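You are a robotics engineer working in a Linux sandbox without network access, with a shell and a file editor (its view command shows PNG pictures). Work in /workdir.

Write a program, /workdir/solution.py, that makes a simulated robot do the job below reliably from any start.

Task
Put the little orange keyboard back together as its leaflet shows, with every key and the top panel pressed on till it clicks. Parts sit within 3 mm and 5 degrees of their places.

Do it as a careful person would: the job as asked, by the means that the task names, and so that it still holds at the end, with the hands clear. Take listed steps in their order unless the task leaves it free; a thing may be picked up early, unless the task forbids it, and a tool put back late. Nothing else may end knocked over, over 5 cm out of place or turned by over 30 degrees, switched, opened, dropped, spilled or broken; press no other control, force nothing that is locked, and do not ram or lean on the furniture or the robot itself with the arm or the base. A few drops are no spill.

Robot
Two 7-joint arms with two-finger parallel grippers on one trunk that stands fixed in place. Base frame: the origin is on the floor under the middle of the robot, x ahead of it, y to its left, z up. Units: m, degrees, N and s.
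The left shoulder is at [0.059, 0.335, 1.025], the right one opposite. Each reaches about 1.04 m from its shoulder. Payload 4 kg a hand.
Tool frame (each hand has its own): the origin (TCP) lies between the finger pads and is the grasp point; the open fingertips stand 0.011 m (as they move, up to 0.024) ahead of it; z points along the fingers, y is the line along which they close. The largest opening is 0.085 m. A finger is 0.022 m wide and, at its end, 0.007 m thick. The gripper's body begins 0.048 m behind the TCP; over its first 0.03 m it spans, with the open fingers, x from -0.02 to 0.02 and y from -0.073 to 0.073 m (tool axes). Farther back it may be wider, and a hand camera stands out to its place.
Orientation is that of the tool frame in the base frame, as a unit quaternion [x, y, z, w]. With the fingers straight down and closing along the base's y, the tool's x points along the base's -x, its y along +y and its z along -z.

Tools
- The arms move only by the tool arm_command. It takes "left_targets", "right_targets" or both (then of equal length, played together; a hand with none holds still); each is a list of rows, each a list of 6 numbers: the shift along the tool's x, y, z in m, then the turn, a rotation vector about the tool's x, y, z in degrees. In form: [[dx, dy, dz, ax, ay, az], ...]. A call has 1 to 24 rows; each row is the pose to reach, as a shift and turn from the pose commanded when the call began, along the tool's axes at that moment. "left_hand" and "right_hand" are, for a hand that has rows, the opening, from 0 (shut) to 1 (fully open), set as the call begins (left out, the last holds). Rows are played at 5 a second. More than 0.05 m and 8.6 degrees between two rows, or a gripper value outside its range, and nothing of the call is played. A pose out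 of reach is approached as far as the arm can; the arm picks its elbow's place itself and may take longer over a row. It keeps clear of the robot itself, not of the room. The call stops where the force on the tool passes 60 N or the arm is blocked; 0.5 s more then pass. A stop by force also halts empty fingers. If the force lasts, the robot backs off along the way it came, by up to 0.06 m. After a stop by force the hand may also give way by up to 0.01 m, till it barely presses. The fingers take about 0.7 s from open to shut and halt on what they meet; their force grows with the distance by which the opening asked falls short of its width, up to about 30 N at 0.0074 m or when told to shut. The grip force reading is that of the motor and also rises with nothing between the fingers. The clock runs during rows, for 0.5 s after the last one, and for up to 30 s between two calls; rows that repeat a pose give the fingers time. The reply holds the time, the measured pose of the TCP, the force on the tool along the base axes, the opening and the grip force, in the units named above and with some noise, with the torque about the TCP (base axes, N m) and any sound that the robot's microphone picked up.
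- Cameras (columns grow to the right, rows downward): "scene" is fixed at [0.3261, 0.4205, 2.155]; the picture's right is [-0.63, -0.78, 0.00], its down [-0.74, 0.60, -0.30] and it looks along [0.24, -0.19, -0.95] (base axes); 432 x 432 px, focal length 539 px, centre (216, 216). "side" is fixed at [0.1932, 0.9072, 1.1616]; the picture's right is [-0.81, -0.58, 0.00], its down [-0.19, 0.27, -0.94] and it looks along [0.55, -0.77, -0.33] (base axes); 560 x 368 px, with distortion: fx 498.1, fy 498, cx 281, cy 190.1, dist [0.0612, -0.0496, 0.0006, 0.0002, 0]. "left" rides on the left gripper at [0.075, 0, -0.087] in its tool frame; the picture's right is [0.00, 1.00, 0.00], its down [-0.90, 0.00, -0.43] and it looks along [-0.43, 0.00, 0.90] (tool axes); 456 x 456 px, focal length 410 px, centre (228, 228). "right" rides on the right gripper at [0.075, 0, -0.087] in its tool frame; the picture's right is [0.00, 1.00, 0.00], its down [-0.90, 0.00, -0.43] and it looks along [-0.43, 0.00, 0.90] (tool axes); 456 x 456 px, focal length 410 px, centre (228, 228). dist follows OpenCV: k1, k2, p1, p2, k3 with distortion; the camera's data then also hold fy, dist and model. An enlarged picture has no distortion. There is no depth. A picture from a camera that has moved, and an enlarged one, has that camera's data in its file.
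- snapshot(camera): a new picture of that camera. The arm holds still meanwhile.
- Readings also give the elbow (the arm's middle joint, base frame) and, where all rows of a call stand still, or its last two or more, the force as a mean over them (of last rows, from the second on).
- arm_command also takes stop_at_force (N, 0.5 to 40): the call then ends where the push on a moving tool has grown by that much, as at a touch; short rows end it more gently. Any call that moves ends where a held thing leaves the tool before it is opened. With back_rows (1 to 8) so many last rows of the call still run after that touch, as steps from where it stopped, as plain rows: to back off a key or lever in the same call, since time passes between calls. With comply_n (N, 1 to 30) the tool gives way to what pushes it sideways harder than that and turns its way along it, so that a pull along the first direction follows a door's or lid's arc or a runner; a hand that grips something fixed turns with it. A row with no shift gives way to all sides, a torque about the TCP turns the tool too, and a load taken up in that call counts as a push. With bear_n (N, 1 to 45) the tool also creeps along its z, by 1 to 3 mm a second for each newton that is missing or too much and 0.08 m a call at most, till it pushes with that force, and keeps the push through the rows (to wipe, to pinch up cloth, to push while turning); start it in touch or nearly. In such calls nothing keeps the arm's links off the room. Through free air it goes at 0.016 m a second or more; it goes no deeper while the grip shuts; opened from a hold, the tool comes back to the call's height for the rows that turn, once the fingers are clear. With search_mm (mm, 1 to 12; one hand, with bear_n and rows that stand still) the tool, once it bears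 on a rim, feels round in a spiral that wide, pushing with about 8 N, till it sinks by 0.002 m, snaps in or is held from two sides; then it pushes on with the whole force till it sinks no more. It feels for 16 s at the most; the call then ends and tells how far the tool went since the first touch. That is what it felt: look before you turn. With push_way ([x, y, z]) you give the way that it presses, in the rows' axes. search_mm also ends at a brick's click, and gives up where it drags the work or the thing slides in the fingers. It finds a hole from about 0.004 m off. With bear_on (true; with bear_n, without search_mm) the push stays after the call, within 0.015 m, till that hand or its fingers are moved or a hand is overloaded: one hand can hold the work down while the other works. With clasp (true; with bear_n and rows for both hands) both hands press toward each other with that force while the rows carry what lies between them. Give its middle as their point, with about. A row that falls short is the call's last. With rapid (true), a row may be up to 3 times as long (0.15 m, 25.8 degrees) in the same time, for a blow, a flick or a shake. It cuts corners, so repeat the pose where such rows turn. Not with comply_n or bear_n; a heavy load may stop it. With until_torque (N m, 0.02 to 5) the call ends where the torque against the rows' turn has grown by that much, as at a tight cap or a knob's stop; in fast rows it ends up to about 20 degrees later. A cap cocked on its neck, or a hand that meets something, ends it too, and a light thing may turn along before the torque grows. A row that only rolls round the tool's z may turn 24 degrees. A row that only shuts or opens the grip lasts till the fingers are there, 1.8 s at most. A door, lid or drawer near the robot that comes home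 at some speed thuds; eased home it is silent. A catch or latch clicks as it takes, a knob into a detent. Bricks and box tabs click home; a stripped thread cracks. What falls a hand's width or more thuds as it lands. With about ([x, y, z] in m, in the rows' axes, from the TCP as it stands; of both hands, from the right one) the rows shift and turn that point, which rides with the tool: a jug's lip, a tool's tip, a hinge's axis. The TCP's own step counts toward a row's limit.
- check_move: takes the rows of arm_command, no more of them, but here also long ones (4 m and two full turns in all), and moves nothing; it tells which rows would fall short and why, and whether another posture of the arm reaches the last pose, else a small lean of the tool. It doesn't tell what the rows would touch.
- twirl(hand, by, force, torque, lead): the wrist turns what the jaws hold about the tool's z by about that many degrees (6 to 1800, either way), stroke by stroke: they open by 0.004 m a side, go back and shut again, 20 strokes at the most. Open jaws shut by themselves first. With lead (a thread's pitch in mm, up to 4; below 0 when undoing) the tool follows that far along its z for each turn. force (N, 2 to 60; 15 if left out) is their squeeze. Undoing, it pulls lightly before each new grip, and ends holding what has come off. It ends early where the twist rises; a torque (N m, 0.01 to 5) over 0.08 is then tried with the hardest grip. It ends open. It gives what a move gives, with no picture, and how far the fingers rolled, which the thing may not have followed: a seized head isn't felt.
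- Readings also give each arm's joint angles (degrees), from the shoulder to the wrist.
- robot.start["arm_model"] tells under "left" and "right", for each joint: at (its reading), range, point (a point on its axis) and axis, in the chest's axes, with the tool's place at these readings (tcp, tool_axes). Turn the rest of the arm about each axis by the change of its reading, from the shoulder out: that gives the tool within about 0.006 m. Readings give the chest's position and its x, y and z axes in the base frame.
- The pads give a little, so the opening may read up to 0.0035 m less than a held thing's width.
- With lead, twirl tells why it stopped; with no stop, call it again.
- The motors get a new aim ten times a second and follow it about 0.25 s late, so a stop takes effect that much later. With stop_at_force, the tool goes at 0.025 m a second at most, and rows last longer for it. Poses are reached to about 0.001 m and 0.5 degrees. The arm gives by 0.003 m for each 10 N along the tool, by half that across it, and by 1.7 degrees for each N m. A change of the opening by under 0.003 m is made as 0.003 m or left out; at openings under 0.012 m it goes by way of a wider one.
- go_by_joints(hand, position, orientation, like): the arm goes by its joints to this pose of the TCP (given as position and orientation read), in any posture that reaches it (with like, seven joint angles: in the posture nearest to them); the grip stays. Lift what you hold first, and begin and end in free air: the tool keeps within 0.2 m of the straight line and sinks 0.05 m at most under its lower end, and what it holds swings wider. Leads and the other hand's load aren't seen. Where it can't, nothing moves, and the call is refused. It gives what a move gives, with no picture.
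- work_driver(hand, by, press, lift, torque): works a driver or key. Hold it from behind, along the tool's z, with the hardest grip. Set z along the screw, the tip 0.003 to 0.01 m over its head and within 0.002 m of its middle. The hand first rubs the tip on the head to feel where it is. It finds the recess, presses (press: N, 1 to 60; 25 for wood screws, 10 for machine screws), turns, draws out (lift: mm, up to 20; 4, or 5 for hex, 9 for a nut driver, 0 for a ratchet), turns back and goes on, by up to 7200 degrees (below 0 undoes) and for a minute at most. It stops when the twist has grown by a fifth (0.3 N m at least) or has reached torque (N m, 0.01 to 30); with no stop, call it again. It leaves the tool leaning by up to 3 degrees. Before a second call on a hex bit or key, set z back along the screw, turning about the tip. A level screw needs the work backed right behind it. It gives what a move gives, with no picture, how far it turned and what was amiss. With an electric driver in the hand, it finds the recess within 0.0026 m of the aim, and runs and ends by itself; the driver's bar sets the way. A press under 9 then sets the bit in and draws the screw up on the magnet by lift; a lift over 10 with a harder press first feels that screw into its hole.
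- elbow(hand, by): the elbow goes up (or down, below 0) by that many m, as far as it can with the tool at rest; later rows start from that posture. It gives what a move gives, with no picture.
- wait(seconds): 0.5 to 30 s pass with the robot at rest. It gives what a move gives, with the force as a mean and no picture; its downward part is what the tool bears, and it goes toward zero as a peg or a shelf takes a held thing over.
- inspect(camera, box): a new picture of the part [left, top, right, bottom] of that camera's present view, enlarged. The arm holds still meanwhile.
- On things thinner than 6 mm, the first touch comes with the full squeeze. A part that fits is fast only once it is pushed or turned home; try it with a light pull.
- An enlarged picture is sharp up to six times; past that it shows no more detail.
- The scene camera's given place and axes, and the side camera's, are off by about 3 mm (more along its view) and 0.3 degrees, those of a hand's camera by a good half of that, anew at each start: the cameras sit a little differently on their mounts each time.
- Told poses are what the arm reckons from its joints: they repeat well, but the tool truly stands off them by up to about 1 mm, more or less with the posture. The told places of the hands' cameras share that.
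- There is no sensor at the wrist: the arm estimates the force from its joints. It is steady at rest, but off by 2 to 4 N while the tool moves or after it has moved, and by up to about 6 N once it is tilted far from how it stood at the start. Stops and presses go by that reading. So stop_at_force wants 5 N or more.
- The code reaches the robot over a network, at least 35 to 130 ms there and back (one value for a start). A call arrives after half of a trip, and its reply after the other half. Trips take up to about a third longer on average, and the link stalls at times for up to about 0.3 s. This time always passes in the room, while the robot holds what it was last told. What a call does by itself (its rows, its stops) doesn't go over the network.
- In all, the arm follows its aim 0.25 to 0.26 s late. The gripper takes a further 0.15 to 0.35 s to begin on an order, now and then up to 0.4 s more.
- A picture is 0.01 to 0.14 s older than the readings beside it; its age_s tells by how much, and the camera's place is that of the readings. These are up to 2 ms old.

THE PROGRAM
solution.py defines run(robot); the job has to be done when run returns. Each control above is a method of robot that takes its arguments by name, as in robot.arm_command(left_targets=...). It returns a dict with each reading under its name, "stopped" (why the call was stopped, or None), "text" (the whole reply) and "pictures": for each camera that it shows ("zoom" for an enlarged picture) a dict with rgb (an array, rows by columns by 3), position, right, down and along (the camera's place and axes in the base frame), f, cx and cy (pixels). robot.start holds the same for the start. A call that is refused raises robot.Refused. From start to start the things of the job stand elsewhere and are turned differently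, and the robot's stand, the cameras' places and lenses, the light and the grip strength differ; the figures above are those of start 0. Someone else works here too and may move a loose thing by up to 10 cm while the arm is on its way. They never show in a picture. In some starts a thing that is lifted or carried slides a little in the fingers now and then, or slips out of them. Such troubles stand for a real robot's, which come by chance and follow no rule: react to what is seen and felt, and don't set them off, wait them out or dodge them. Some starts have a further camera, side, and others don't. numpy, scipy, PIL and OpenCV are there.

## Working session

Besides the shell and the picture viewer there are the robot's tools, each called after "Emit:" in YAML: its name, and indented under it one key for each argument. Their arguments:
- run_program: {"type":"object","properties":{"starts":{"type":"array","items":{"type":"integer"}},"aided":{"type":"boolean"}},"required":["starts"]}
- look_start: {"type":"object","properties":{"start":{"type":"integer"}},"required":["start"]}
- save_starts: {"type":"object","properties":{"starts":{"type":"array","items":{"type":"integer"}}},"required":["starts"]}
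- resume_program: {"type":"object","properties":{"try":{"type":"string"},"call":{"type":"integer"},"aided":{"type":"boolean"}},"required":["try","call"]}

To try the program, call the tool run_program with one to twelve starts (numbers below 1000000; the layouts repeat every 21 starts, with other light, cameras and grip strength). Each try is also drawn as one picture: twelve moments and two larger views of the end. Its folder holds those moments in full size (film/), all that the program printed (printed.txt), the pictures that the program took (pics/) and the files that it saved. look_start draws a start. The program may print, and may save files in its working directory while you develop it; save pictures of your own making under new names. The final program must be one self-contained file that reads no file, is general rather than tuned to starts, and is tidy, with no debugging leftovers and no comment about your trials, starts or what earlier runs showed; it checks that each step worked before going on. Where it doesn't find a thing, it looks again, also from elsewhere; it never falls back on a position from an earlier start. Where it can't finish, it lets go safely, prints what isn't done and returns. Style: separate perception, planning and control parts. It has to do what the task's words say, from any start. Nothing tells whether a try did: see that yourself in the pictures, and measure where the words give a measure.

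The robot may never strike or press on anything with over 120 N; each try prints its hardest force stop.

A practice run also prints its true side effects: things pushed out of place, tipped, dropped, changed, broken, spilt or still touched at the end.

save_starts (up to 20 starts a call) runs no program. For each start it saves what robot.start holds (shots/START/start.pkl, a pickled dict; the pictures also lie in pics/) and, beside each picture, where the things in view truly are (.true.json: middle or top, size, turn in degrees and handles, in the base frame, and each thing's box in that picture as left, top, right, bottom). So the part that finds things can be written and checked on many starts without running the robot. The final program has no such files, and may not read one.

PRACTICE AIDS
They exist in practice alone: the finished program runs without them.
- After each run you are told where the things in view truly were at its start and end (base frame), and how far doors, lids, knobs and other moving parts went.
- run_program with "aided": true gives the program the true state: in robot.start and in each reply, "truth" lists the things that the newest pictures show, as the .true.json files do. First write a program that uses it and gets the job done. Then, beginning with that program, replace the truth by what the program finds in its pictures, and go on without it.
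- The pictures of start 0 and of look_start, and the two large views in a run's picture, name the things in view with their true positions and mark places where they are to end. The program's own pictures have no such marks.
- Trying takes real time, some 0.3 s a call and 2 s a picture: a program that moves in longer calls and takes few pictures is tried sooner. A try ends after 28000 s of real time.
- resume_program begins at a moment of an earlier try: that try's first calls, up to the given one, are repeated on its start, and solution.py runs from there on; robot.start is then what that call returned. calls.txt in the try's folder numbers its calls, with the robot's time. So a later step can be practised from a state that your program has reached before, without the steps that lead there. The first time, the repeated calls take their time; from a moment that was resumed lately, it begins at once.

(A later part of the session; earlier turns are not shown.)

```bash
cd /workdir; cat src/40_plan.py
```

```text
# ======================================================================================
# Planning
# ======================================================================================

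CAMERA_DOWN = 25.42     # at this tilt of the tool its camera looks straight down


def tool_at(point, heading, tilt, opening, lean=0.0):
    """The tool pose that has the fingertips' lowest edge at the point.

    The fingers point down and, by the tilt, toward the heading; the camera is on that side too.
    """
    attitude = turn("z", heading) @ turn("x", lean) @ turn("y", -tilt) @ turn("x", 180)
    return shift(*point) @ attitude @ shift(PAD_HALF, 0, -fingertip(opening))


def camera_at(x, y, z, heading=0.0, tilt=CAMERA_DOWN):
    """The tool pose that has the camera at this place."""
    attitude = tool_at((0, 0, 0), heading, tilt, 0)
    attitude[:3, 3] = 0
    return shift(x, y, z) @ attitude @ shift(*-CAMERA_MOUNT[:3, 3])


SHOULDERS = {"left": np.array([0.059, 0.335, 1.025]), "right": np.array([0.059, -0.335, 1.025])}
UPPER_ARM, FOREARM = 0.42, 0.315
STRETCH = 0.72          # the farthest that a wrist is asked to go from its shoulder
ACROSS = 0.22           # and the farthest beyond the robot's middle, where the other hand is parked
CARRY = 0.06            # parts are carried this high above the table
HOVER = 0.08            # a part is looked at from this far above its grip
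ROOM = 2.5 * MM         # the fingers keep at least this far from other things


def within_reach(hand, tools, spare=0.0):
    """Whether the arm, with its elbow up, can take all of these tool poses."""
    for tool in tools:
        wrist, side = apply(tool, (0, 0, -WRIST_BACK)), np.sign(SHOULDERS[hand][1])
        line = wrist - SHOULDERS[hand]
        length = np.linalg.norm(line)
        if not 0.3 < length < STRETCH - spare or abs(yaw_of(tool)) > 150 or -side * wrist[1] > ACROSS - spare:
            return False
        slope = np.arcsin(line[2] / length)
        slope -= np.arccos((FOREARM ** 2 + length ** 2 - UPPER_ARM ** 2) / (2 * FOREARM * length))
        forearm = np.r_[line[:2] / np.linalg.norm(line[:2]) * np.cos(slope), np.sin(slope)]
        if forearm @ tool[:3, 2] < np.cos(np.radians(108)):
            return False
    return True


class Chain:
    """The joints of an arm, from the robot's own model."""

    ELBOW_OUT = 0.39    # furniture may stand beside the shoulders, so the elbows should stay about inside of this

    def __init__(self, start, hand):
        model, chest = start["arm_model"][hand], shift(*start["chest position"])
        chest[:3, :3] = np.transpose(start["chest axes"])
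        tool = shift(*model["tcp"])
        tool[:3, :3] = Rotation.from_matrix(np.transpose(model["tool_axes"])).as_matrix()
        self.at, self.limits, self.tool = np.array(model["at"]), np.transpose(model["range"]), chest @ tool
        self.points, self.axes = apply(chest, model["point"]), np.array(model["axis"]) @ chest[:3, :3].T
        self.side = np.sign(SHOULDERS[hand][1])

    def place(self, joints):
        """The tool's pose, the elbow's position and the tool's twist per radian of each joint, at these angles."""
        turns = Rotation.from_rotvec(self.axes * np.radians(joints - self.at)[:, None]).as_matrix()
        pose, points, axes = np.eye(4), [], []
        for point, axis, matrix in zip(self.points, self.axes, turns):
            joint = shift(*(point - matrix @ point))
            joint[:3, :3] = matrix
            pose = pose @ joint
            points.append(apply(pose, point))
            axes.append(pose[:3, :3] @ axis)
        tool = pose @ self.tool
        twists = np.cross(axes, tool[:3, 3] - points) @ tool[:3, :3], axes @ tool[:3, :3]
        return tool, points[3], np.hstack(twists).T

    def postures(self, tool):
        """Joint angles for a tool pose, with the elbow up or further inboard and the wrist bent either way."""
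        def errors(joints, swivel):
            miss = untwist(inverse(tool) @ self.place(joints)[0]) * np.repeat((1e4, 2e3), 3)
            return np.r_[miss, (joints[2::2] - (swivel, 0, 0)) * (1, 0.1, 0.1)]

        found = [least_squares(errors, [1, 40, 1, 90, 1, wrist, 1], bounds=self.limits, ftol=1e-3, max_nfev=60, args=[swivel])
                 for swivel in (0, 18, 40) for wrist in (40, -40)]
        return [result.x for result in found if np.abs(result.fun[:6]).max() < 50]

    def follow(self, joints, tools):
        """The joint angles and the elbow's positions on straight ways through tool poses, with the least joint motion."""
        for start, goal in zip([self.place(joints)[0], *tools], tools):
            distance, angle = apart(start, goal)
            for share in np.linspace(0, 1, int(max(distance / 0.008, angle / 2)) + 2)[1:]:
                pose, elbow, twists = self.place(joints)
                step = np.linalg.solve(twists @ twists.T + 1e-5 * np.eye(6), untwist(inverse(pose) @ blend(start, goal, share)))
                joints = joints + np.degrees(twists.T @ step)
                yield joints, elbow

    def strain(self, joints, tools):
        """How far the elbow swings out and how near the joints come to their stops on that way; up to 1 is easy."""
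        angles, elbows = map(np.array, zip(*self.follow(joints, tools)))
        free = np.minimum(angles - self.limits[0], self.limits[1] - angles).min(0)
        return max(((self.side * elbows[:, 1]).max() - self.ELBOW_OUT) / 0.05, *(2 - free[4:] / (25, 6, 25)), 0.5)

    def easiest(self, postures, tools):
        """The least strain with which one of these postures goes on through tool poses, and that posture."""
        return min(((self.strain(joints, tools), joints) for joints in postures), default=(np.inf, None),
                   key=lambda entry: entry[0] + np.abs(entry[1][2::2]) @ (0.006, 0.001, 0.001))


@functools.lru_cache(maxsize=None)
def hand_points(opening):
    body = np.array(block(-0.022, 0.022, -0.06, 0.06, -0.08, -0.048))
    return along_lines(pair for solid in finger_solids(opening) + [body] for pair in itertools.combinations(solid, 2))


@functools.lru_cache(maxsize=None)
def foot_points(shape):
    low, high = shape.low, shape.high
    return along_lines(loop(rectangle(low[0], high[0], low[1], high[1], 4 * MM)))


def sweep_clearance(bench, thing, poses):
    """The room around a thing as it slides over the table through these poses."""
    points = np.vstack([apply(pose, foot_points(thing.shape)) for pose in poses])
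    return min(bench.ground.room(points).min(), clearance(points, bench.all_but(thing)))


class Grip:
    """A way to hold a part: axes at the fingertips, x along the pads, and the tool's tilt. Sizes in mm.

    The gap is left on either side as the fingers come down. With a skew they come down turned by
    that much, and swing the part into line as they shut. With an aside they come down beside the
    part, by that much along its y, and then go in.
    """

    def __init__(self, axes, tilt, width, cost, gap=5.5, skew=0, aside=0):
        self.axes, self.width, self.cost, self.skew, self.aside = axes, width * MM, cost, skew, aside * MM
        self.tool = self.axes @ tool_at((0, 0, 0), 0, tilt, self.width)
        self.opening = ((width + 16 * np.sin(np.radians(abs(skew)))) / np.cos(np.radians(skew)) + 2 * gap) * MM
        self.swings = [self.axes @ turn("z", angle) @ inverse(self.axes)
                       for angle in np.linspace(0, skew, abs(skew) // 4 + 1)]


@functools.lru_cache(maxsize=None)
def grips(kind):
    """The grips that leave the fingers room at a part's place in the case, the best first."""
    if kind == "board":
        found = [Grip(shift(x * MM, 0, 3.2 * MM), tilt, 13, abs(skew) / 20 + abs(x + 20) / 30 + abs(tilt - 45) / 5, skew=skew)
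                 for x in (-20, -38, 0, -55) for tilt in (45, 50) for skew in range(-55, 56, 5)]
    elif kind == "panel":
        found = [Grip(flat(0, -back * side * MM, 7.5 * MM, 90 * side), tilt, 55.6, back / 20 + abs(tilt - 42) / 8)
                 for side in (-1, 1) for back in (10, 30, 45) for tilt in (30, 35, 40, 45, 50, 55)]
    else:
        spots, height, width = ((-20, -28, -4), 14, 11) if kind == "black key" else ((-46, -56), 10.5, 22.2)
        found = [Grip(shift(x * MM, 0, height * MM), tilt, width, number + (tilt - 40) / 10 + (5.5 - gap), gap)
                 for number, x in enumerate(spots) for tilt in (40, 45, 50, 55) for gap in (5.5, 3.5)]
    return sorted(found, key=lambda grip: grip.cost)


@functools.lru_cache(maxsize=None)
def cross_section(kind, roll, x):
    """The y and z of points within a rolled key at x from its middle; all in mm."""
    grid = np.stack(np.meshgrid(x, *[np.arange(-17, 17, 0.25)] * 2), axis=-1).reshape(-1, 3)
    return grid[SHAPES[kind].outside(apply(inverse(SHAPES[kind].attitude(roll)), grid * MM)) < 0, 1:]


def cross_grips(kind, roll, spots, headings, tilts):
    """Grips across a rolled key, at spots along it where its section is even under the pads; the best first."""
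    found = []
    for x, heading, tilt, depth in itertools.product(spots, headings, tilts, (20, 17, 14.5, 12, 8.5, 5.5)):
        slope, way = np.tan(np.radians(tilt)), np.cos(np.radians(heading))
        ends = (x - way * (depth * slope + 2), x + way * min(depth / slope, 14))
        near, far = (cross_section(kind, roll, round(end)) for end in ends)
        if min(len(near), len(far)) == 0 or np.abs([near.max(0) - far.max(0), near.min(0) - far.min(0)]).max() > 1:
            continue
        level = near[:, 1].max() - depth
        across, higher = (near[near[:, 1] > level + by, 0] for by in (0, 2))
        middle, width = (across.min() + across.max()) / 2, np.ptp(across)
        if level > near[:, 1].min() + 1.7 and width - np.ptp(higher) < 0.8:
            axes = inverse(SHAPES[kind].attitude(roll)) @ flat(x * MM, middle * MM, level * MM, heading)
            cost = abs(np.mean(ends) + 8) / 25 + abs(12 - depth) / 5
            found += [Grip(axes, tilt, width, cost + (5.5 - gap) / 1.5, gap) for gap in (5.5, 3.5, 2.5)]
    return sorted(found, key=lambda grip: grip.cost)


@functools.lru_cache(maxsize=None)
def moving_grips(kind, roll):
    """Any grips by which a key can be moved about the table."""
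    half = int(SHAPES[kind].high[0] / MM)
    return cross_grips(kind, roll, np.linspace(3 - half, half - 3, half // 5), (0, 180), (12, 30, 45))


@functools.lru_cache(maxsize=None)
def tipping_grips(kind, roll):
    """The grips by which a key can be tipped onto its tail."""
    return cross_grips(kind, roll, (-16, -26, 0) if kind == "black key" else (-46, -55), (0,), (57,))


@functools.lru_cache(maxsize=None)
def rim_grips(side):
    """The grips by which the board is pinched by its faces, at one of its long edges."""
    return [Grip(shift(x * MM, 9.5 * side * MM, 0.75 * MM) @ turn("x", -90 * side) @ turn("z", heading),
                 tilt, 2, abs(x) / 20 + tilt / 10, gap=7, aside=10 * side)
            for x in (0, -30, 30) for heading in (0, 180) for tilt in (15, 30)]


def stations(kind):
    """Where a held part pauses on its way down, as shifts from its place; at the last it is let go.

    At the first two it is clear of the pegs and of its neighbours.
    """
    heights = {"board": (34, 12, 0.5), "black key": (30, 13, 5), "panel": (22, 14, 4)}.get(kind, (30, 19, 12, 4.5))
    poses = [shift(z=height * MM) for height in heights]
    if kind == "panel":
        poses[0] = shift(x=-55 * MM) @ poses[0]
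    return poses


def misfit(shape, pose, goal):
    """How far a part stands aside of its goal and above it, each at the worst corner of its base.

    A part has more play along its length, so a misfit that way counts less.
    """
    corners = shape.corners(np.eye(4))[:4]
    offsets = apply(inverse(goal) @ pose, corners) - corners
    weights = (0.6, 1) if shape.is_key else (1, 1)
    return np.linalg.norm(offsets[:, :2] * weights, axis=1).max(), offsets[:, 2].max()


def can_set(bench, hand, held, place):
    """Whether the part can be set on its pegs, the way it sits in the fingers now."""
    goal, tool = bench.case.pose @ place, inverse(held.in_hand)
    low = goal @ shift(z=2.5 * MM) @ stations(held.shape.kind)[-1] @ tool
    return (within_reach(hand, [goal @ station @ tool for station in stations(held.shape.kind)], -0.01)
            and clearance(apply(low, hand_points(held.grip.width)), [bench.case]) > -MM)


class Pick:
    """Which hand takes a thing how, and with how much room for the fingers.

    goal is where the thing is to go, and onward are the tool's poses from the lift on.
    """

    def __init__(self, bench, thing, pose, grip, hand, about=np.eye(4)):
        self.thing, self.grip, self.hand, self.about = thing, grip, hand, about
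        self.goal, self.onward = None, []
        tool, points = self.tool(pose), hand_points(grip.opening)
        points = np.vstack([apply(station, points) for station in (self.tool(pose, 0.012), *self.way_in(pose))])
        self.room = min(clearance(points, bench.all_but(thing)), points[:, 2].min() - bench.table_z + 4 * MM)
        if grip.skew:
            self.room = min(self.room, sweep_clearance(bench, thing, [pose @ about @ swing for swing in grip.swings]))
        if any(np.all(np.less(apart(tool, failed), (4 * MM, 4))) for failed in bench.failed_grips):
            self.room = min(self.room, 0) - MM
        self.merit = min(self.room, 2 * ROOM) / MM - grip.cost

    def tool(self, pose, above=0.0):
        """The tool's pose at the thing, or on the way down to it."""
        pose = pose @ shift(y=self.grip.aside * (above > 0)) @ self.about @ self.grip.swings[-1]
        return shift(*above * (pose @ self.grip.axes)[:3, 2]) @ pose @ self.grip.tool

    def way_in(self, pose):
        """The tool's last poses on its way to the thing."""
        return [self.tool(pose, 0.5 * MM)] * bool(self.grip.aside) + [self.tool(pose)]


def way_over(start, end):
    """The poses by which a held part goes from one to the other; it is turned only once it is under way."""
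    return [shift(*(end - start)[:3, 3] / 2) @ start] * int(apart(start, end)[1] > 30) + [end]


def carrying(start, end, lift=CARRY):
    """About the tool's poses as it carries a part from one to the other, lifting it by that much."""
    return [raised(start, lift), *way_over(raised(start, lift), raised(end, CARRY)), end]


def hands_at(tool, spare=0.0):
    """The hands that can come down to this tool pose, the nearer first."""
    hands = sorted(SHOULDERS, key=lambda hand: np.linalg.norm(SHOULDERS[hand] - tool[:3, 3]))
    return [hand for hand in hands if within_reach(hand, (tool, raised(tool, HOVER)), spare)]


def ways_round(kind):
    return [np.eye(4), turn("z", 180)] if kind == "board" else [np.eye(4)]


def lies_at_place(bench, thing, place):
    """Whether a loose part has come to lie at a place of the case, ready to be pressed home."""
    return any(np.all(np.less(misfit(thing.shape, thing.pose, bench.case.pose @ place @ way), (1.5 * MM, 3 * MM)))
               for way in ways_round(thing.kind))


def can_place(hand, grip, goal, kind, spare=0.0):
    """Whether a hand can set a part on its goal in the case with this grip."""
    return within_reach(hand, [goal @ station @ grip.tool for station in stations(kind)], spare)


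def plan_pick(bench, thing, place, pose=None, spare=0.0):
    """The best way to take a thing to a place of the case, as it lies or if it lay at the pose; or None."""
    pose = bench.rest_pose(thing) if pose is None else pose
    best = None
    for grip, about in itertools.product(grips(thing.kind), ways_round(thing.kind)) if pose[2, 2] > 0.9 else ():
        if best and best.merit > 2 * ROOM / MM - grip.cost:
            break
        for hand, way in itertools.product(hands_at(pose @ about @ grip.swings[-1] @ grip.tool, spare), ways_round(thing.kind)):
            if can_place(hand, grip, bench.case.pose @ place @ way, thing.kind):
                pick = Pick(bench, thing, pose, grip, hand, about)
                pick.goal = place @ way
                pick.onward = carrying(pick.tool(pose), bench.case.pose @ pick.goal @ grip.tool)
                best = pick if best is None or pick.merit > best.merit else best
                break
    return best


def roomy_picks(bench, thing, pose, choices, spare=0.0, room=0.5 * ROOM, about=np.eye(4)):
    """The ways to take a thing by one of these grips that leave the fingers that much room, the best first."""
    picks = [Pick(bench, thing, pose, grip, hand, about)
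             for grip in choices for hand in hands_at(pose @ about @ grip.tool, spare)]
    return sorted((pick for pick in picks if pick.room > room), key=lambda pick: -pick.merit)


def rim_picks(bench, board, pose, side, spare=0.0):
    """The ways to pinch a rim of a board that isn't upright. If it lies on its domes, a finger goes under the rim."""
    roll = side * roll_of(pose) % 360
    tipping = hinge(4.5 * side * MM, 8.2 * MM, -side * max(roll - 135, 0))
    return roomy_picks(bench, board, pose, rim_grips(side), spare, ROOM, tipping) if 40 < roll < 190 else []


def nearest_roll(pose):
    return 90 * round(roll_of(pose) / 90) % 360


def lies_handy(bench, thing, pose, place):
    """Whether a part at this pose could well be taken to its place or, if it is toppled, be turned over."""
    if nearest_roll(pose) == 0:
        picks = [plan_pick(bench, thing, place, pose, spare=0.02)]
    elif thing.shape.is_key:
        picks = roomy_picks(bench, thing, pose, tipping_grips(thing.kind, nearest_roll(pose))[:1], spare=0.02)
    else:
        return any(rim_picks(bench, thing, pose, side, spare=0.03) for side in (-1, 1))
    return any(pick and pick.room > 2 * ROOM for pick in picks)


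def table_spots(bench):
    return np.array([(x, y, bench.table_z) for x in np.arange(0.54, 0.85, 0.02) for y in np.arange(-0.5, 0.7, 0.02)])


def can_sweep(hand, tools):
    """Whether an arm can go in straight lines through these tool poses without its wrist swinging far out."""
    between = [blend(*pair, share) for pair in zip(tools, tools[1:]) for share in (0.25, 0.5, 0.75)]
    return (within_reach(hand, tools[1:], spare=0.01) and within_reach(hand, between)
            and all(abs(apply(tool, (0, 0, -WRIST_BACK))[1]) < 0.56 for tool in tools[1:]))


class Layout:
    """The free poses on the table for a part with a certain roll, the handiest first."""

    def __init__(self, bench, thing, roll, place):
        self.bench, self.thing, self.place, self.handy = bench, thing, place, {}
        attitude, spots = thing.shape.attitude(roll), table_spots(bench)
        corners = thing.shape.corners(attitude)
        (x0, y0, z0), (x1, y1, _) = corners.min(0), corners.max(0)
        feet, found = along_lines(loop(rectangle(x0, x1, y0, y1, 0))), []
        for yaw in range(-180, 180, 30):
            pose = flat(0, 0, -thing.shape.lowest(attitude), yaw) @ attitude
            gaps = bench.ground.room(spots[:, None] + apply(turn("z", yaw), feet), bench.all_but(thing)).min(1)
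            costs = abs(yaw_of(pose)) / 20 + np.linalg.norm(spots - thing.pose[:3, 3], axis=1) / 0.1
            costs -= np.minimum(gaps, 0.025) / (4 * MM)
            found += [(cost, shift(*spot) @ pose) for cost, spot, gap in zip(costs, spots, gaps) if gap > 0.012]
        self.poses = [pose for _, pose in sorted(found, key=lambda entry: entry[0])]

    def is_handy(self, number):
        if number not in self.handy:
            self.handy[number] = lies_handy(self.bench, self.thing, self.poses[number], self.place)
        return self.handy[number]

    def best(self, hand, start, tool, opening, any_will_do=False):
        """Where to lay the part, which a hand at the start holds with this tool pose; or None."""
        for number, pose in enumerate(self.poses):
            end = pose @ tool
            if (within_reach(hand, [end], spare=0.01) and (any_will_do or self.is_handy(number))
                    and can_sweep(hand, [start, raised(end, CARRY), end])
                    and clearance(apply(end, hand_points(opening)), self.bench.all_but(self.thing)) > 2 * ROOM):
                return pose
        return None


def plan_move(bench, thing, place, anyhow=False):
    """A way to lay a key where it is handy for going to its place or, failing that, anywhere free; or None.

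    It is taken by two faces or, if anyhow will do, also by two edges and with the fingers grazing other things.
    """
    pose, picks = bench.rest_pose(thing), []
    for roll in rolls(thing.shape, 15 if anyhow else 90):
        if abs(wrap(roll - roll_of(pose))) < (35 if anyhow else 55):
            choices = moving_grips(thing.kind, roll)
            picks += [(pick, roll) for pick in roomy_picks(bench, thing, pose, choices, room=-MM if anyhow else 0.5 * ROOM)]
    distinct, layouts = {}, functools.lru_cache(lambda roll: Layout(bench, thing, roll, place))
    for pick, roll in sorted(picks, key=lambda entry: -entry[0].merit):
        distinct.setdefault((pick.hand, *pick.grip.tool[:3, 2].round(2)), (pick, roll))
    for anywhere in (anyhow, True):
        for pick, roll in distinct.values():
            tool = pick.tool(pose)
            pick.goal = layouts(roll).best(pick.hand, raised(tool, CARRY), pick.grip.tool, pick.grip.opening, anywhere)
            if pick.goal is not None:
                pick.onward = carrying(tool, pick.goal @ pick.grip.tool)
                return pick
    return None


def plan_flip(bench, board, place):
    """A way to pinch an overturned board and to stand it on edge so that it comes down upright; or None."""
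    pose, layout = bench.rest_pose(board), Layout(bench, board, 0, place)
    picks = [(pick, side) for side in (-1, 1) for pick in rim_picks(bench, board, pose, side)]
    for anywhere, (pick, side) in itertools.product((False, True), sorted(picks, key=lambda entry: -entry[0].merit)):
        tool, on_edge = pick.tool(pose), raised(hinge(-16 * side * MM, 0, 45 * side), 5 * MM)
        laid = layout.best(pick.hand, raised(tool, CARRY), on_edge @ pick.grip.tool, pick.grip.opening, anywhere)
        if laid is not None:
            pick.goal = laid @ on_edge
            pick.onward = carrying(tool, pick.goal @ pick.grip.tool)
            return pick
    return None


def ways_to_right(bench, pick, roll, place):
    """For each heading, a way to stand a toppled key on its tail, take it anew a quarter turn on and lay it down.

    Each is the standing pose, the second grip, the pose to lay it in and the tool's poses.
    """
    thing, spots, side = pick.thing, table_spots(bench), -1 if roll == 270 else 1
    pose, half = bench.rest_pose(thing), thing.shape.high[0]
    second, layout = tipping_grips(thing.kind, (roll - 90 * side) % 360)[0], Layout(bench, thing, roll - 90 * side, place)
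    gaps = np.minimum(bench.ground.room(spots, bench.all_but(thing)), bench.ground.room(spots) - 0.02).clip(0, 0.05)
    order = np.argsort(0.05 * np.linalg.norm(spots - pose[:3, 3], axis=1) - gaps)
    for anywhere, heading in itertools.product((False, True), (0, -20, 20, -45, 45, -90, 90)):
        for spot in spots[order][gaps[order] > 0.022]:
            standing = flat(*spot, heading + 45 * side) @ shift(z=half) @ turn("y", 90) @ thing.shape.attitude(roll)
            tools = carrying(pick.tool(pose), standing @ pick.grip.tool, CARRY + half) + [standing @ second.tool]
            over = raised(tools[-1], CARRY)
            if within_reach(pick.hand, tools[-3:] + [over], spare=0.015) and can_sweep(pick.hand, tools):
                laid = layout.best(pick.hand, over, second.tool, second.opening, anywhere)
                if laid is not None:
                    yield standing, second, laid, tools + carrying(tools[-1], laid @ second.tool)
                break


def plan_righting(bench, thing, place, chains):
    """A way to turn a toppled key by a quarter that is easy on the arm; or None.

    Gives the pick, whose goal is the standing pose, the second grip and the pose to lay it in.
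    """
    pose = bench.rest_pose(thing)
    roll = nearest_roll(pose)
    for pick in roomy_picks(bench, thing, pose, tipping_grips(thing.kind, roll))[:1]:
        chain, tool = chains[pick.hand], pick.tool(pose)
        postures = chain.postures(pick.tool(pose, HOVER))
        for pick.goal, second, laid, pick.onward in ways_to_right(bench, pick, roll, place):
            if chain.easiest(postures, [tool, *pick.onward])[0] < 1.6:
                return pick, second, laid
    return None


def plan_touch(axes, opening, hands, ends=()):
    """A hand and its tool pose for touching down at the axes, and sliding on to the ends; or None."""
    for tilt, hand in itertools.product((30, 40, 48, 55), hands):
        tools = [pose @ tool_at((0, 0, 0), 0, tilt, opening) for pose in (axes, raised(axes, 0.05), *ends)]
        if within_reach(hand, tools, spare=0.005):
            return hand, tools[0]
    return None


def press_spots(kind):
    """Where to press a part home, in its own axes: first where that should do, then over each of its pegs."""
    spots = {"black key": [(-6, 0, 25.9), (18, 0, 25.9), (-32, 0, 25.9)],
             "panel": [(8, 2, 16.5), (8, 78, 16.5), (-16, -78, 16.5)]}.get(kind, [(-46, 0, 16), (60, 0, 16)])
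    return [shift(*np.array(spot) * MM) for spot in spots]


DRAG_OPENING = 0.06
DRAG_SPOTS = {"board": flat(0, 0, 11 * MM, 90), "panel": shift(-13 * MM, 0, 16.5 * MM),
              "case": shift(76 * MM, 0, DECK_Z * MM)}
DRAG_FORCES = {"board": 14, "panel": 20, "case": 33}


def plan_drag(bench, thing, is_good, cell):
    """The shortest clear way to slide a thing to a pose that is good, as a hand, its tool pose and shifts."""
    pose = grounded(thing.pose, bench.table_z)
    axes = pose @ DRAG_SPOTS[thing.kind]
    if abs(yaw_of(axes)) > 90:
        axes = axes @ turn("z", 180)
    hands = sorted(SHOULDERS, key=lambda hand: np.linalg.norm(SHOULDERS[hand] - axes[:3, 3]))
    needed = min(2 * ROOM, sweep_clearance(bench, thing, [pose]) - MM)
    offsets = [np.array([x, y, 0]) * cell for x in range(-14, 4) for y in range(-12, 13) if x or y]
    for offset in sorted(offsets, key=np.linalg.norm):
        if sweep_clearance(bench, thing, [shift(*offset) @ pose]) < 2 * ROOM or not is_good(shift(*offset) @ pose):
            continue
        for legs in ([offset], [offset * (0, 1, 0), offset * (1, 0, 0)], [offset * (1, 0, 0), offset * (0, 1, 0)]):
            corners = np.cumsum([np.zeros(3)] + legs, axis=0)
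            poses = [shift(*point) @ pose for point in along_lines(zip(corners, corners[1:]))]
            touch = plan_touch(axes, DRAG_OPENING, hands, [shift(*corner) @ axes for corner in corners])
            if touch and sweep_clearance(bench, thing, poses) > needed:
                return (*touch, legs)
    return None


def bare_spot(bench, hand):
    """A spot of the table that is well clear of everything, and the tool pose that touches it; or None."""
    middle = (bench.case.pose[:3, 3] + SHOULDERS[hand] * (0, 1, 0) + bench.case.pose[:3, 3] * (1, 0, 1)) / 2
    spots = table_spots(bench)
    for spot in sorted(spots[bench.ground.room(spots, bench.things) > 0.025], key=lambda spot: np.linalg.norm(spot - middle)):
        tool = tool_at(spot, 0, 40, 0)
        if within_reach(hand, [tool]) and clearance(apply(raised(tool, -0.005), hand_points(0.0)), bench.things) > 0.015:
            return spot, tool
    return None
```

```bash
cd /workdir; cat src/50_control.py; cat src/90_run.py
```

```text
# ======================================================================================
# Control
# ======================================================================================

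class Trouble(Exception):
    """A step did not work out, and may be tried again."""


class Lost(Exception):
    """A thing is nowhere to be seen."""


UP = np.array([0.0, 0.0, 1.0])


class Arm:
    """One arm with its gripper and its camera."""

    def __init__(self, robot, hand):
        self.robot, self.hand, self.chain = robot, hand, Chain(robot.start, hand)
        self.mount = None       # where the camera truly sits on the hand
        self.snaps = 0          # how many parts were heard to snap on since this was cleared
        self.pops = 0           # and to come off again
        self.read(robot.start)
        if hand in robot.start["pictures"]:
            self.view(robot.start["pictures"][hand])

    def read(self, reply):
        self.pose = shift(*reply[self.hand + "_position"])
        self.pose[:3, :3] = Rotation.from_quat(reply[self.hand + "_orientation"]).as_matrix()
        self.opening = reply[self.hand + "_gripper_width"]
        self.force = np.array(reply[self.hand + "_ft_force"])
        self.joints = np.array(reply[self.hand + "_joint angles"])
        heard = str(reply.get("heard"))
        self.snaps += heard.count("snap") + heard.count("click")
        self.pops += heard.count("pop")

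    @property
    def tip(self):
        """The middle of the fingertips' lowest edge."""
        return apply(self.pose, (-PAD_HALF, 0, fingertip(self.opening)))

    def call(self, control, **arguments):
        """Run one of the robot's controls. Tells whether it ran to its end."""
        try:
            reply = control(**arguments)
        except self.robot.Refused as refusal:
            log('      refused', str(refusal)[:200])  #DBG
            return False
        self.read(reply)
        if reply.get('heard') or reply["stopped"] or 'short' in reply['text']: log('      !', reply['time'], reply.get('heard'), str(reply["stopped"])[:70], [l[:150] for l in reply['text'].splitlines() if 'short' in l])  #DBG
        return not reply["stopped"]

    def play(self, steps, opening=None, **options):
        """Send rows to the arm; steps are poses relative to the tool."""
        rows = [untwist(step) for step in steps]
        options[self.hand + "_targets"] = [[*map(float, row[:3]), *map(float, np.degrees(row[3:]))] for row in rows]
        if opening is not None:
            options[self.hand + "_hand"] = float(np.clip(opening / WIDEST, 0, 1))
        return self.call(self.robot.arm_command, **options)

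    def move(self, *goals, opening=None, stride=0.04, **options):
        """Go through the goals in straight lines, easing in and out. Tells whether nothing stopped it."""
        start, poses = self.pose, []
        for origin, goal in zip((start,) + goals, goals):
            distance, angle = apart(origin, goal)
            count = int(max(distance / stride, angle / 7))
            strides = np.ones(1) if count == 0 else np.r_[0.5, np.ones(count), 0.5, 0.15]
            poses += [blend(origin, goal, share) for share in strides.cumsum() / strides.sum()]
        for first in range(0, len(poses), 24):
            batch = poses[first:first + 24]
            if not self.play([inverse(start) @ pose for pose in batch], opening, **options):
                return False
            start, opening = batch[-1], None
        return True

    def miss(self, goal):
        """How far the hand is from a goal; a degree counts as a millimetre."""
        distance, angle = apart(self.pose, goal)
        return max(distance, angle * MM)

    def reach(self, *goals, **options):
        """Move through free air, and make sure of having got there."""
        if not self.move(*goals, **options) or self.miss(goals[-1]) > 1.5 * MM and not self.move(goals[-1]):
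            raise Trouble(f"the {self.hand} arm was stopped on its way")
        if self.miss(goals[-1]) > 4 * MM:
            raise Trouble(f"the {self.hand} arm fell short")

    def rise_to(self, level):
        if self.pose[2, 3] < level - 0.01:
            self.move(raised(self.pose, level - self.pose[2, 3]))

    def travel(self, goal, level, opening=None, onward=()):
        """Take the empty hand to the goal, with the TCP above a level on the way.

        Long ways are gone by the joints; so are short ones if the arm needs another posture for the onward poses.
        """
        def above(level):
            return raised(goal, max(level - goal[2, 3], 0))

        distance, angle = apart(self.pose, goal)
        way = [above(level), goal, *onward]
        strain = np.inf if distance > 0.2 or angle > 40 else self.chain.strain(self.joints, way)
        if strain > 1:
            least, posture = self.chain.easiest(self.chain.postures(above(level + 0.04)), way)
            log('      posture', self.hand, strain, least, posture)  #DBG
            if least < strain - 0.3:
                way[0] = above(level + 0.04)
                self.rise_to(level + 0.04)
                self.call(self.robot.go_by_joints, hand=self.hand, position=way[0][:3, 3].tolist(),
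                          orientation=Rotation.from_matrix(way[0][:3, :3]).as_quat().tolist(), like=posture.tolist())
        self.rise_to(level)
        if self.miss(way[0]) > 0.01 and way[0][2, 3] > goal[2, 3]:
            self.reach(way[0], goal, opening=opening)
        else:
            self.reach(goal, opening=opening)

    def park(self, level):
        self.travel(tool_at((0.47, 0.37 * self.chain.side, 1.0), 0, 0, WIDEST), level)

    def nudge(self, offset, rows=1, opening=None, **options):
        """Shift the commanded pose along the base axes, also while the tool is pressed against something."""
        local = self.pose[:3, :3].T @ offset
        return self.play([shift(*local * (row + 1) / rows) for row in range(rows)], opening, **options)

    def set_opening(self, opening):
        self.play([np.eye(4)], opening)

    def view(self, picture):
        if self.mount is None and self.opening > 0.9 * WIDEST:
            self.mount = true_mount(picture, self.pose, self.opening)
        return View(picture, self.pose, told_mount(picture, self.pose) if self.mount is None else self.mount, self.opening)

    def look(self):
        return self.view(self.robot.snapshot(camera=self.hand)["pictures"][self.hand])

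    def touch_down(self, depth):
        """Go straight down by that much at most. Tells whether the fingers came to rest on something."""
        floor = self.pose[2, 3] - depth
        for _ in range(3):
            if self.move(raised(self.pose, floor - self.pose[2, 3]), stop_at_force=6):
                return self.pose[2, 3] > floor + 2.5 * MM
            height = self.pose[2, 3]
            self.nudge(-1.5 * MM * UP)
            if height - self.pose[2, 3] < 0.9 * MM:
                return True
        return False

    @property
    def pressing_way(self):
        """The way to command so as to press straight down: under load the arm leans away from its shoulder."""
        inward = (SHOULDERS[self.hand] - self.pose[:3, 3]) * (1, 1, 0)
        way = 0.26 * inward / np.linalg.norm(inward) - UP
        return way / np.linalg.norm(way)

    def bear(self, offset, force, rows=1):
        """Shift the tool while it bears down."""
        return self.nudge(offset, rows, bear_n=force, push_way=(self.pose[:3, :3].T @ self.pressing_way).tolist())

    def press(self, at_rest):
        """Press down in rising steps, with no push sideways, till a click is heard."""
        snaps = self.snaps
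        for force, rows in ((14, 1), (24, 1), (33, 1), (41, 1), (45, 3), (45, 6), (None, 2), (None, 2)):
            felt = self.force - at_rest
            aside = felt * (1, 1, 0) * 0.2 * MM
            if self.snaps > snaps or felt[2] > 50:
                return
            if not (self.bear(aside, force, rows) if force else self.nudge(aside + 4 * MM * self.pressing_way, rows)):
                return
            log('     press', force, self.force - at_rest, self.tip * 1000)  #DBG

    def lift_off(self):
        self.nudge(-0.04 * self.pressing_way, 3)

    def drag(self, legs, force):
        """Slide what lies under the fingertips along these shifts, bearing down on it."""
        for goal in self.pose[:3, 3] + np.cumsum(legs, axis=0):
            for _ in range(3):
                rest = (goal - self.pose[:3, 3]) * (1, 1, 0)
                if self.bear(rest, force, min(int(np.linalg.norm(rest) / 0.012) + 2, 24)):
                    break
            log('     drag', self.force, self.tip * 1000)  #DBG


def run(robot):
    job = Job(robot)
    try:
        job.assemble()
    except (Trouble, Lost) as trouble:
        print(f"Not finished: {trouble}. Still to be put on: {', '.join(kind for kind, _ in job.to_do)}.")
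    for kind in job.silent:
        print(f"No click was heard when a {kind} was pressed on.")
    try:
        job.clear_hands()
    except (Trouble, Lost) as trouble:
        print(f"The hands may not be clear: {trouble}.")
```

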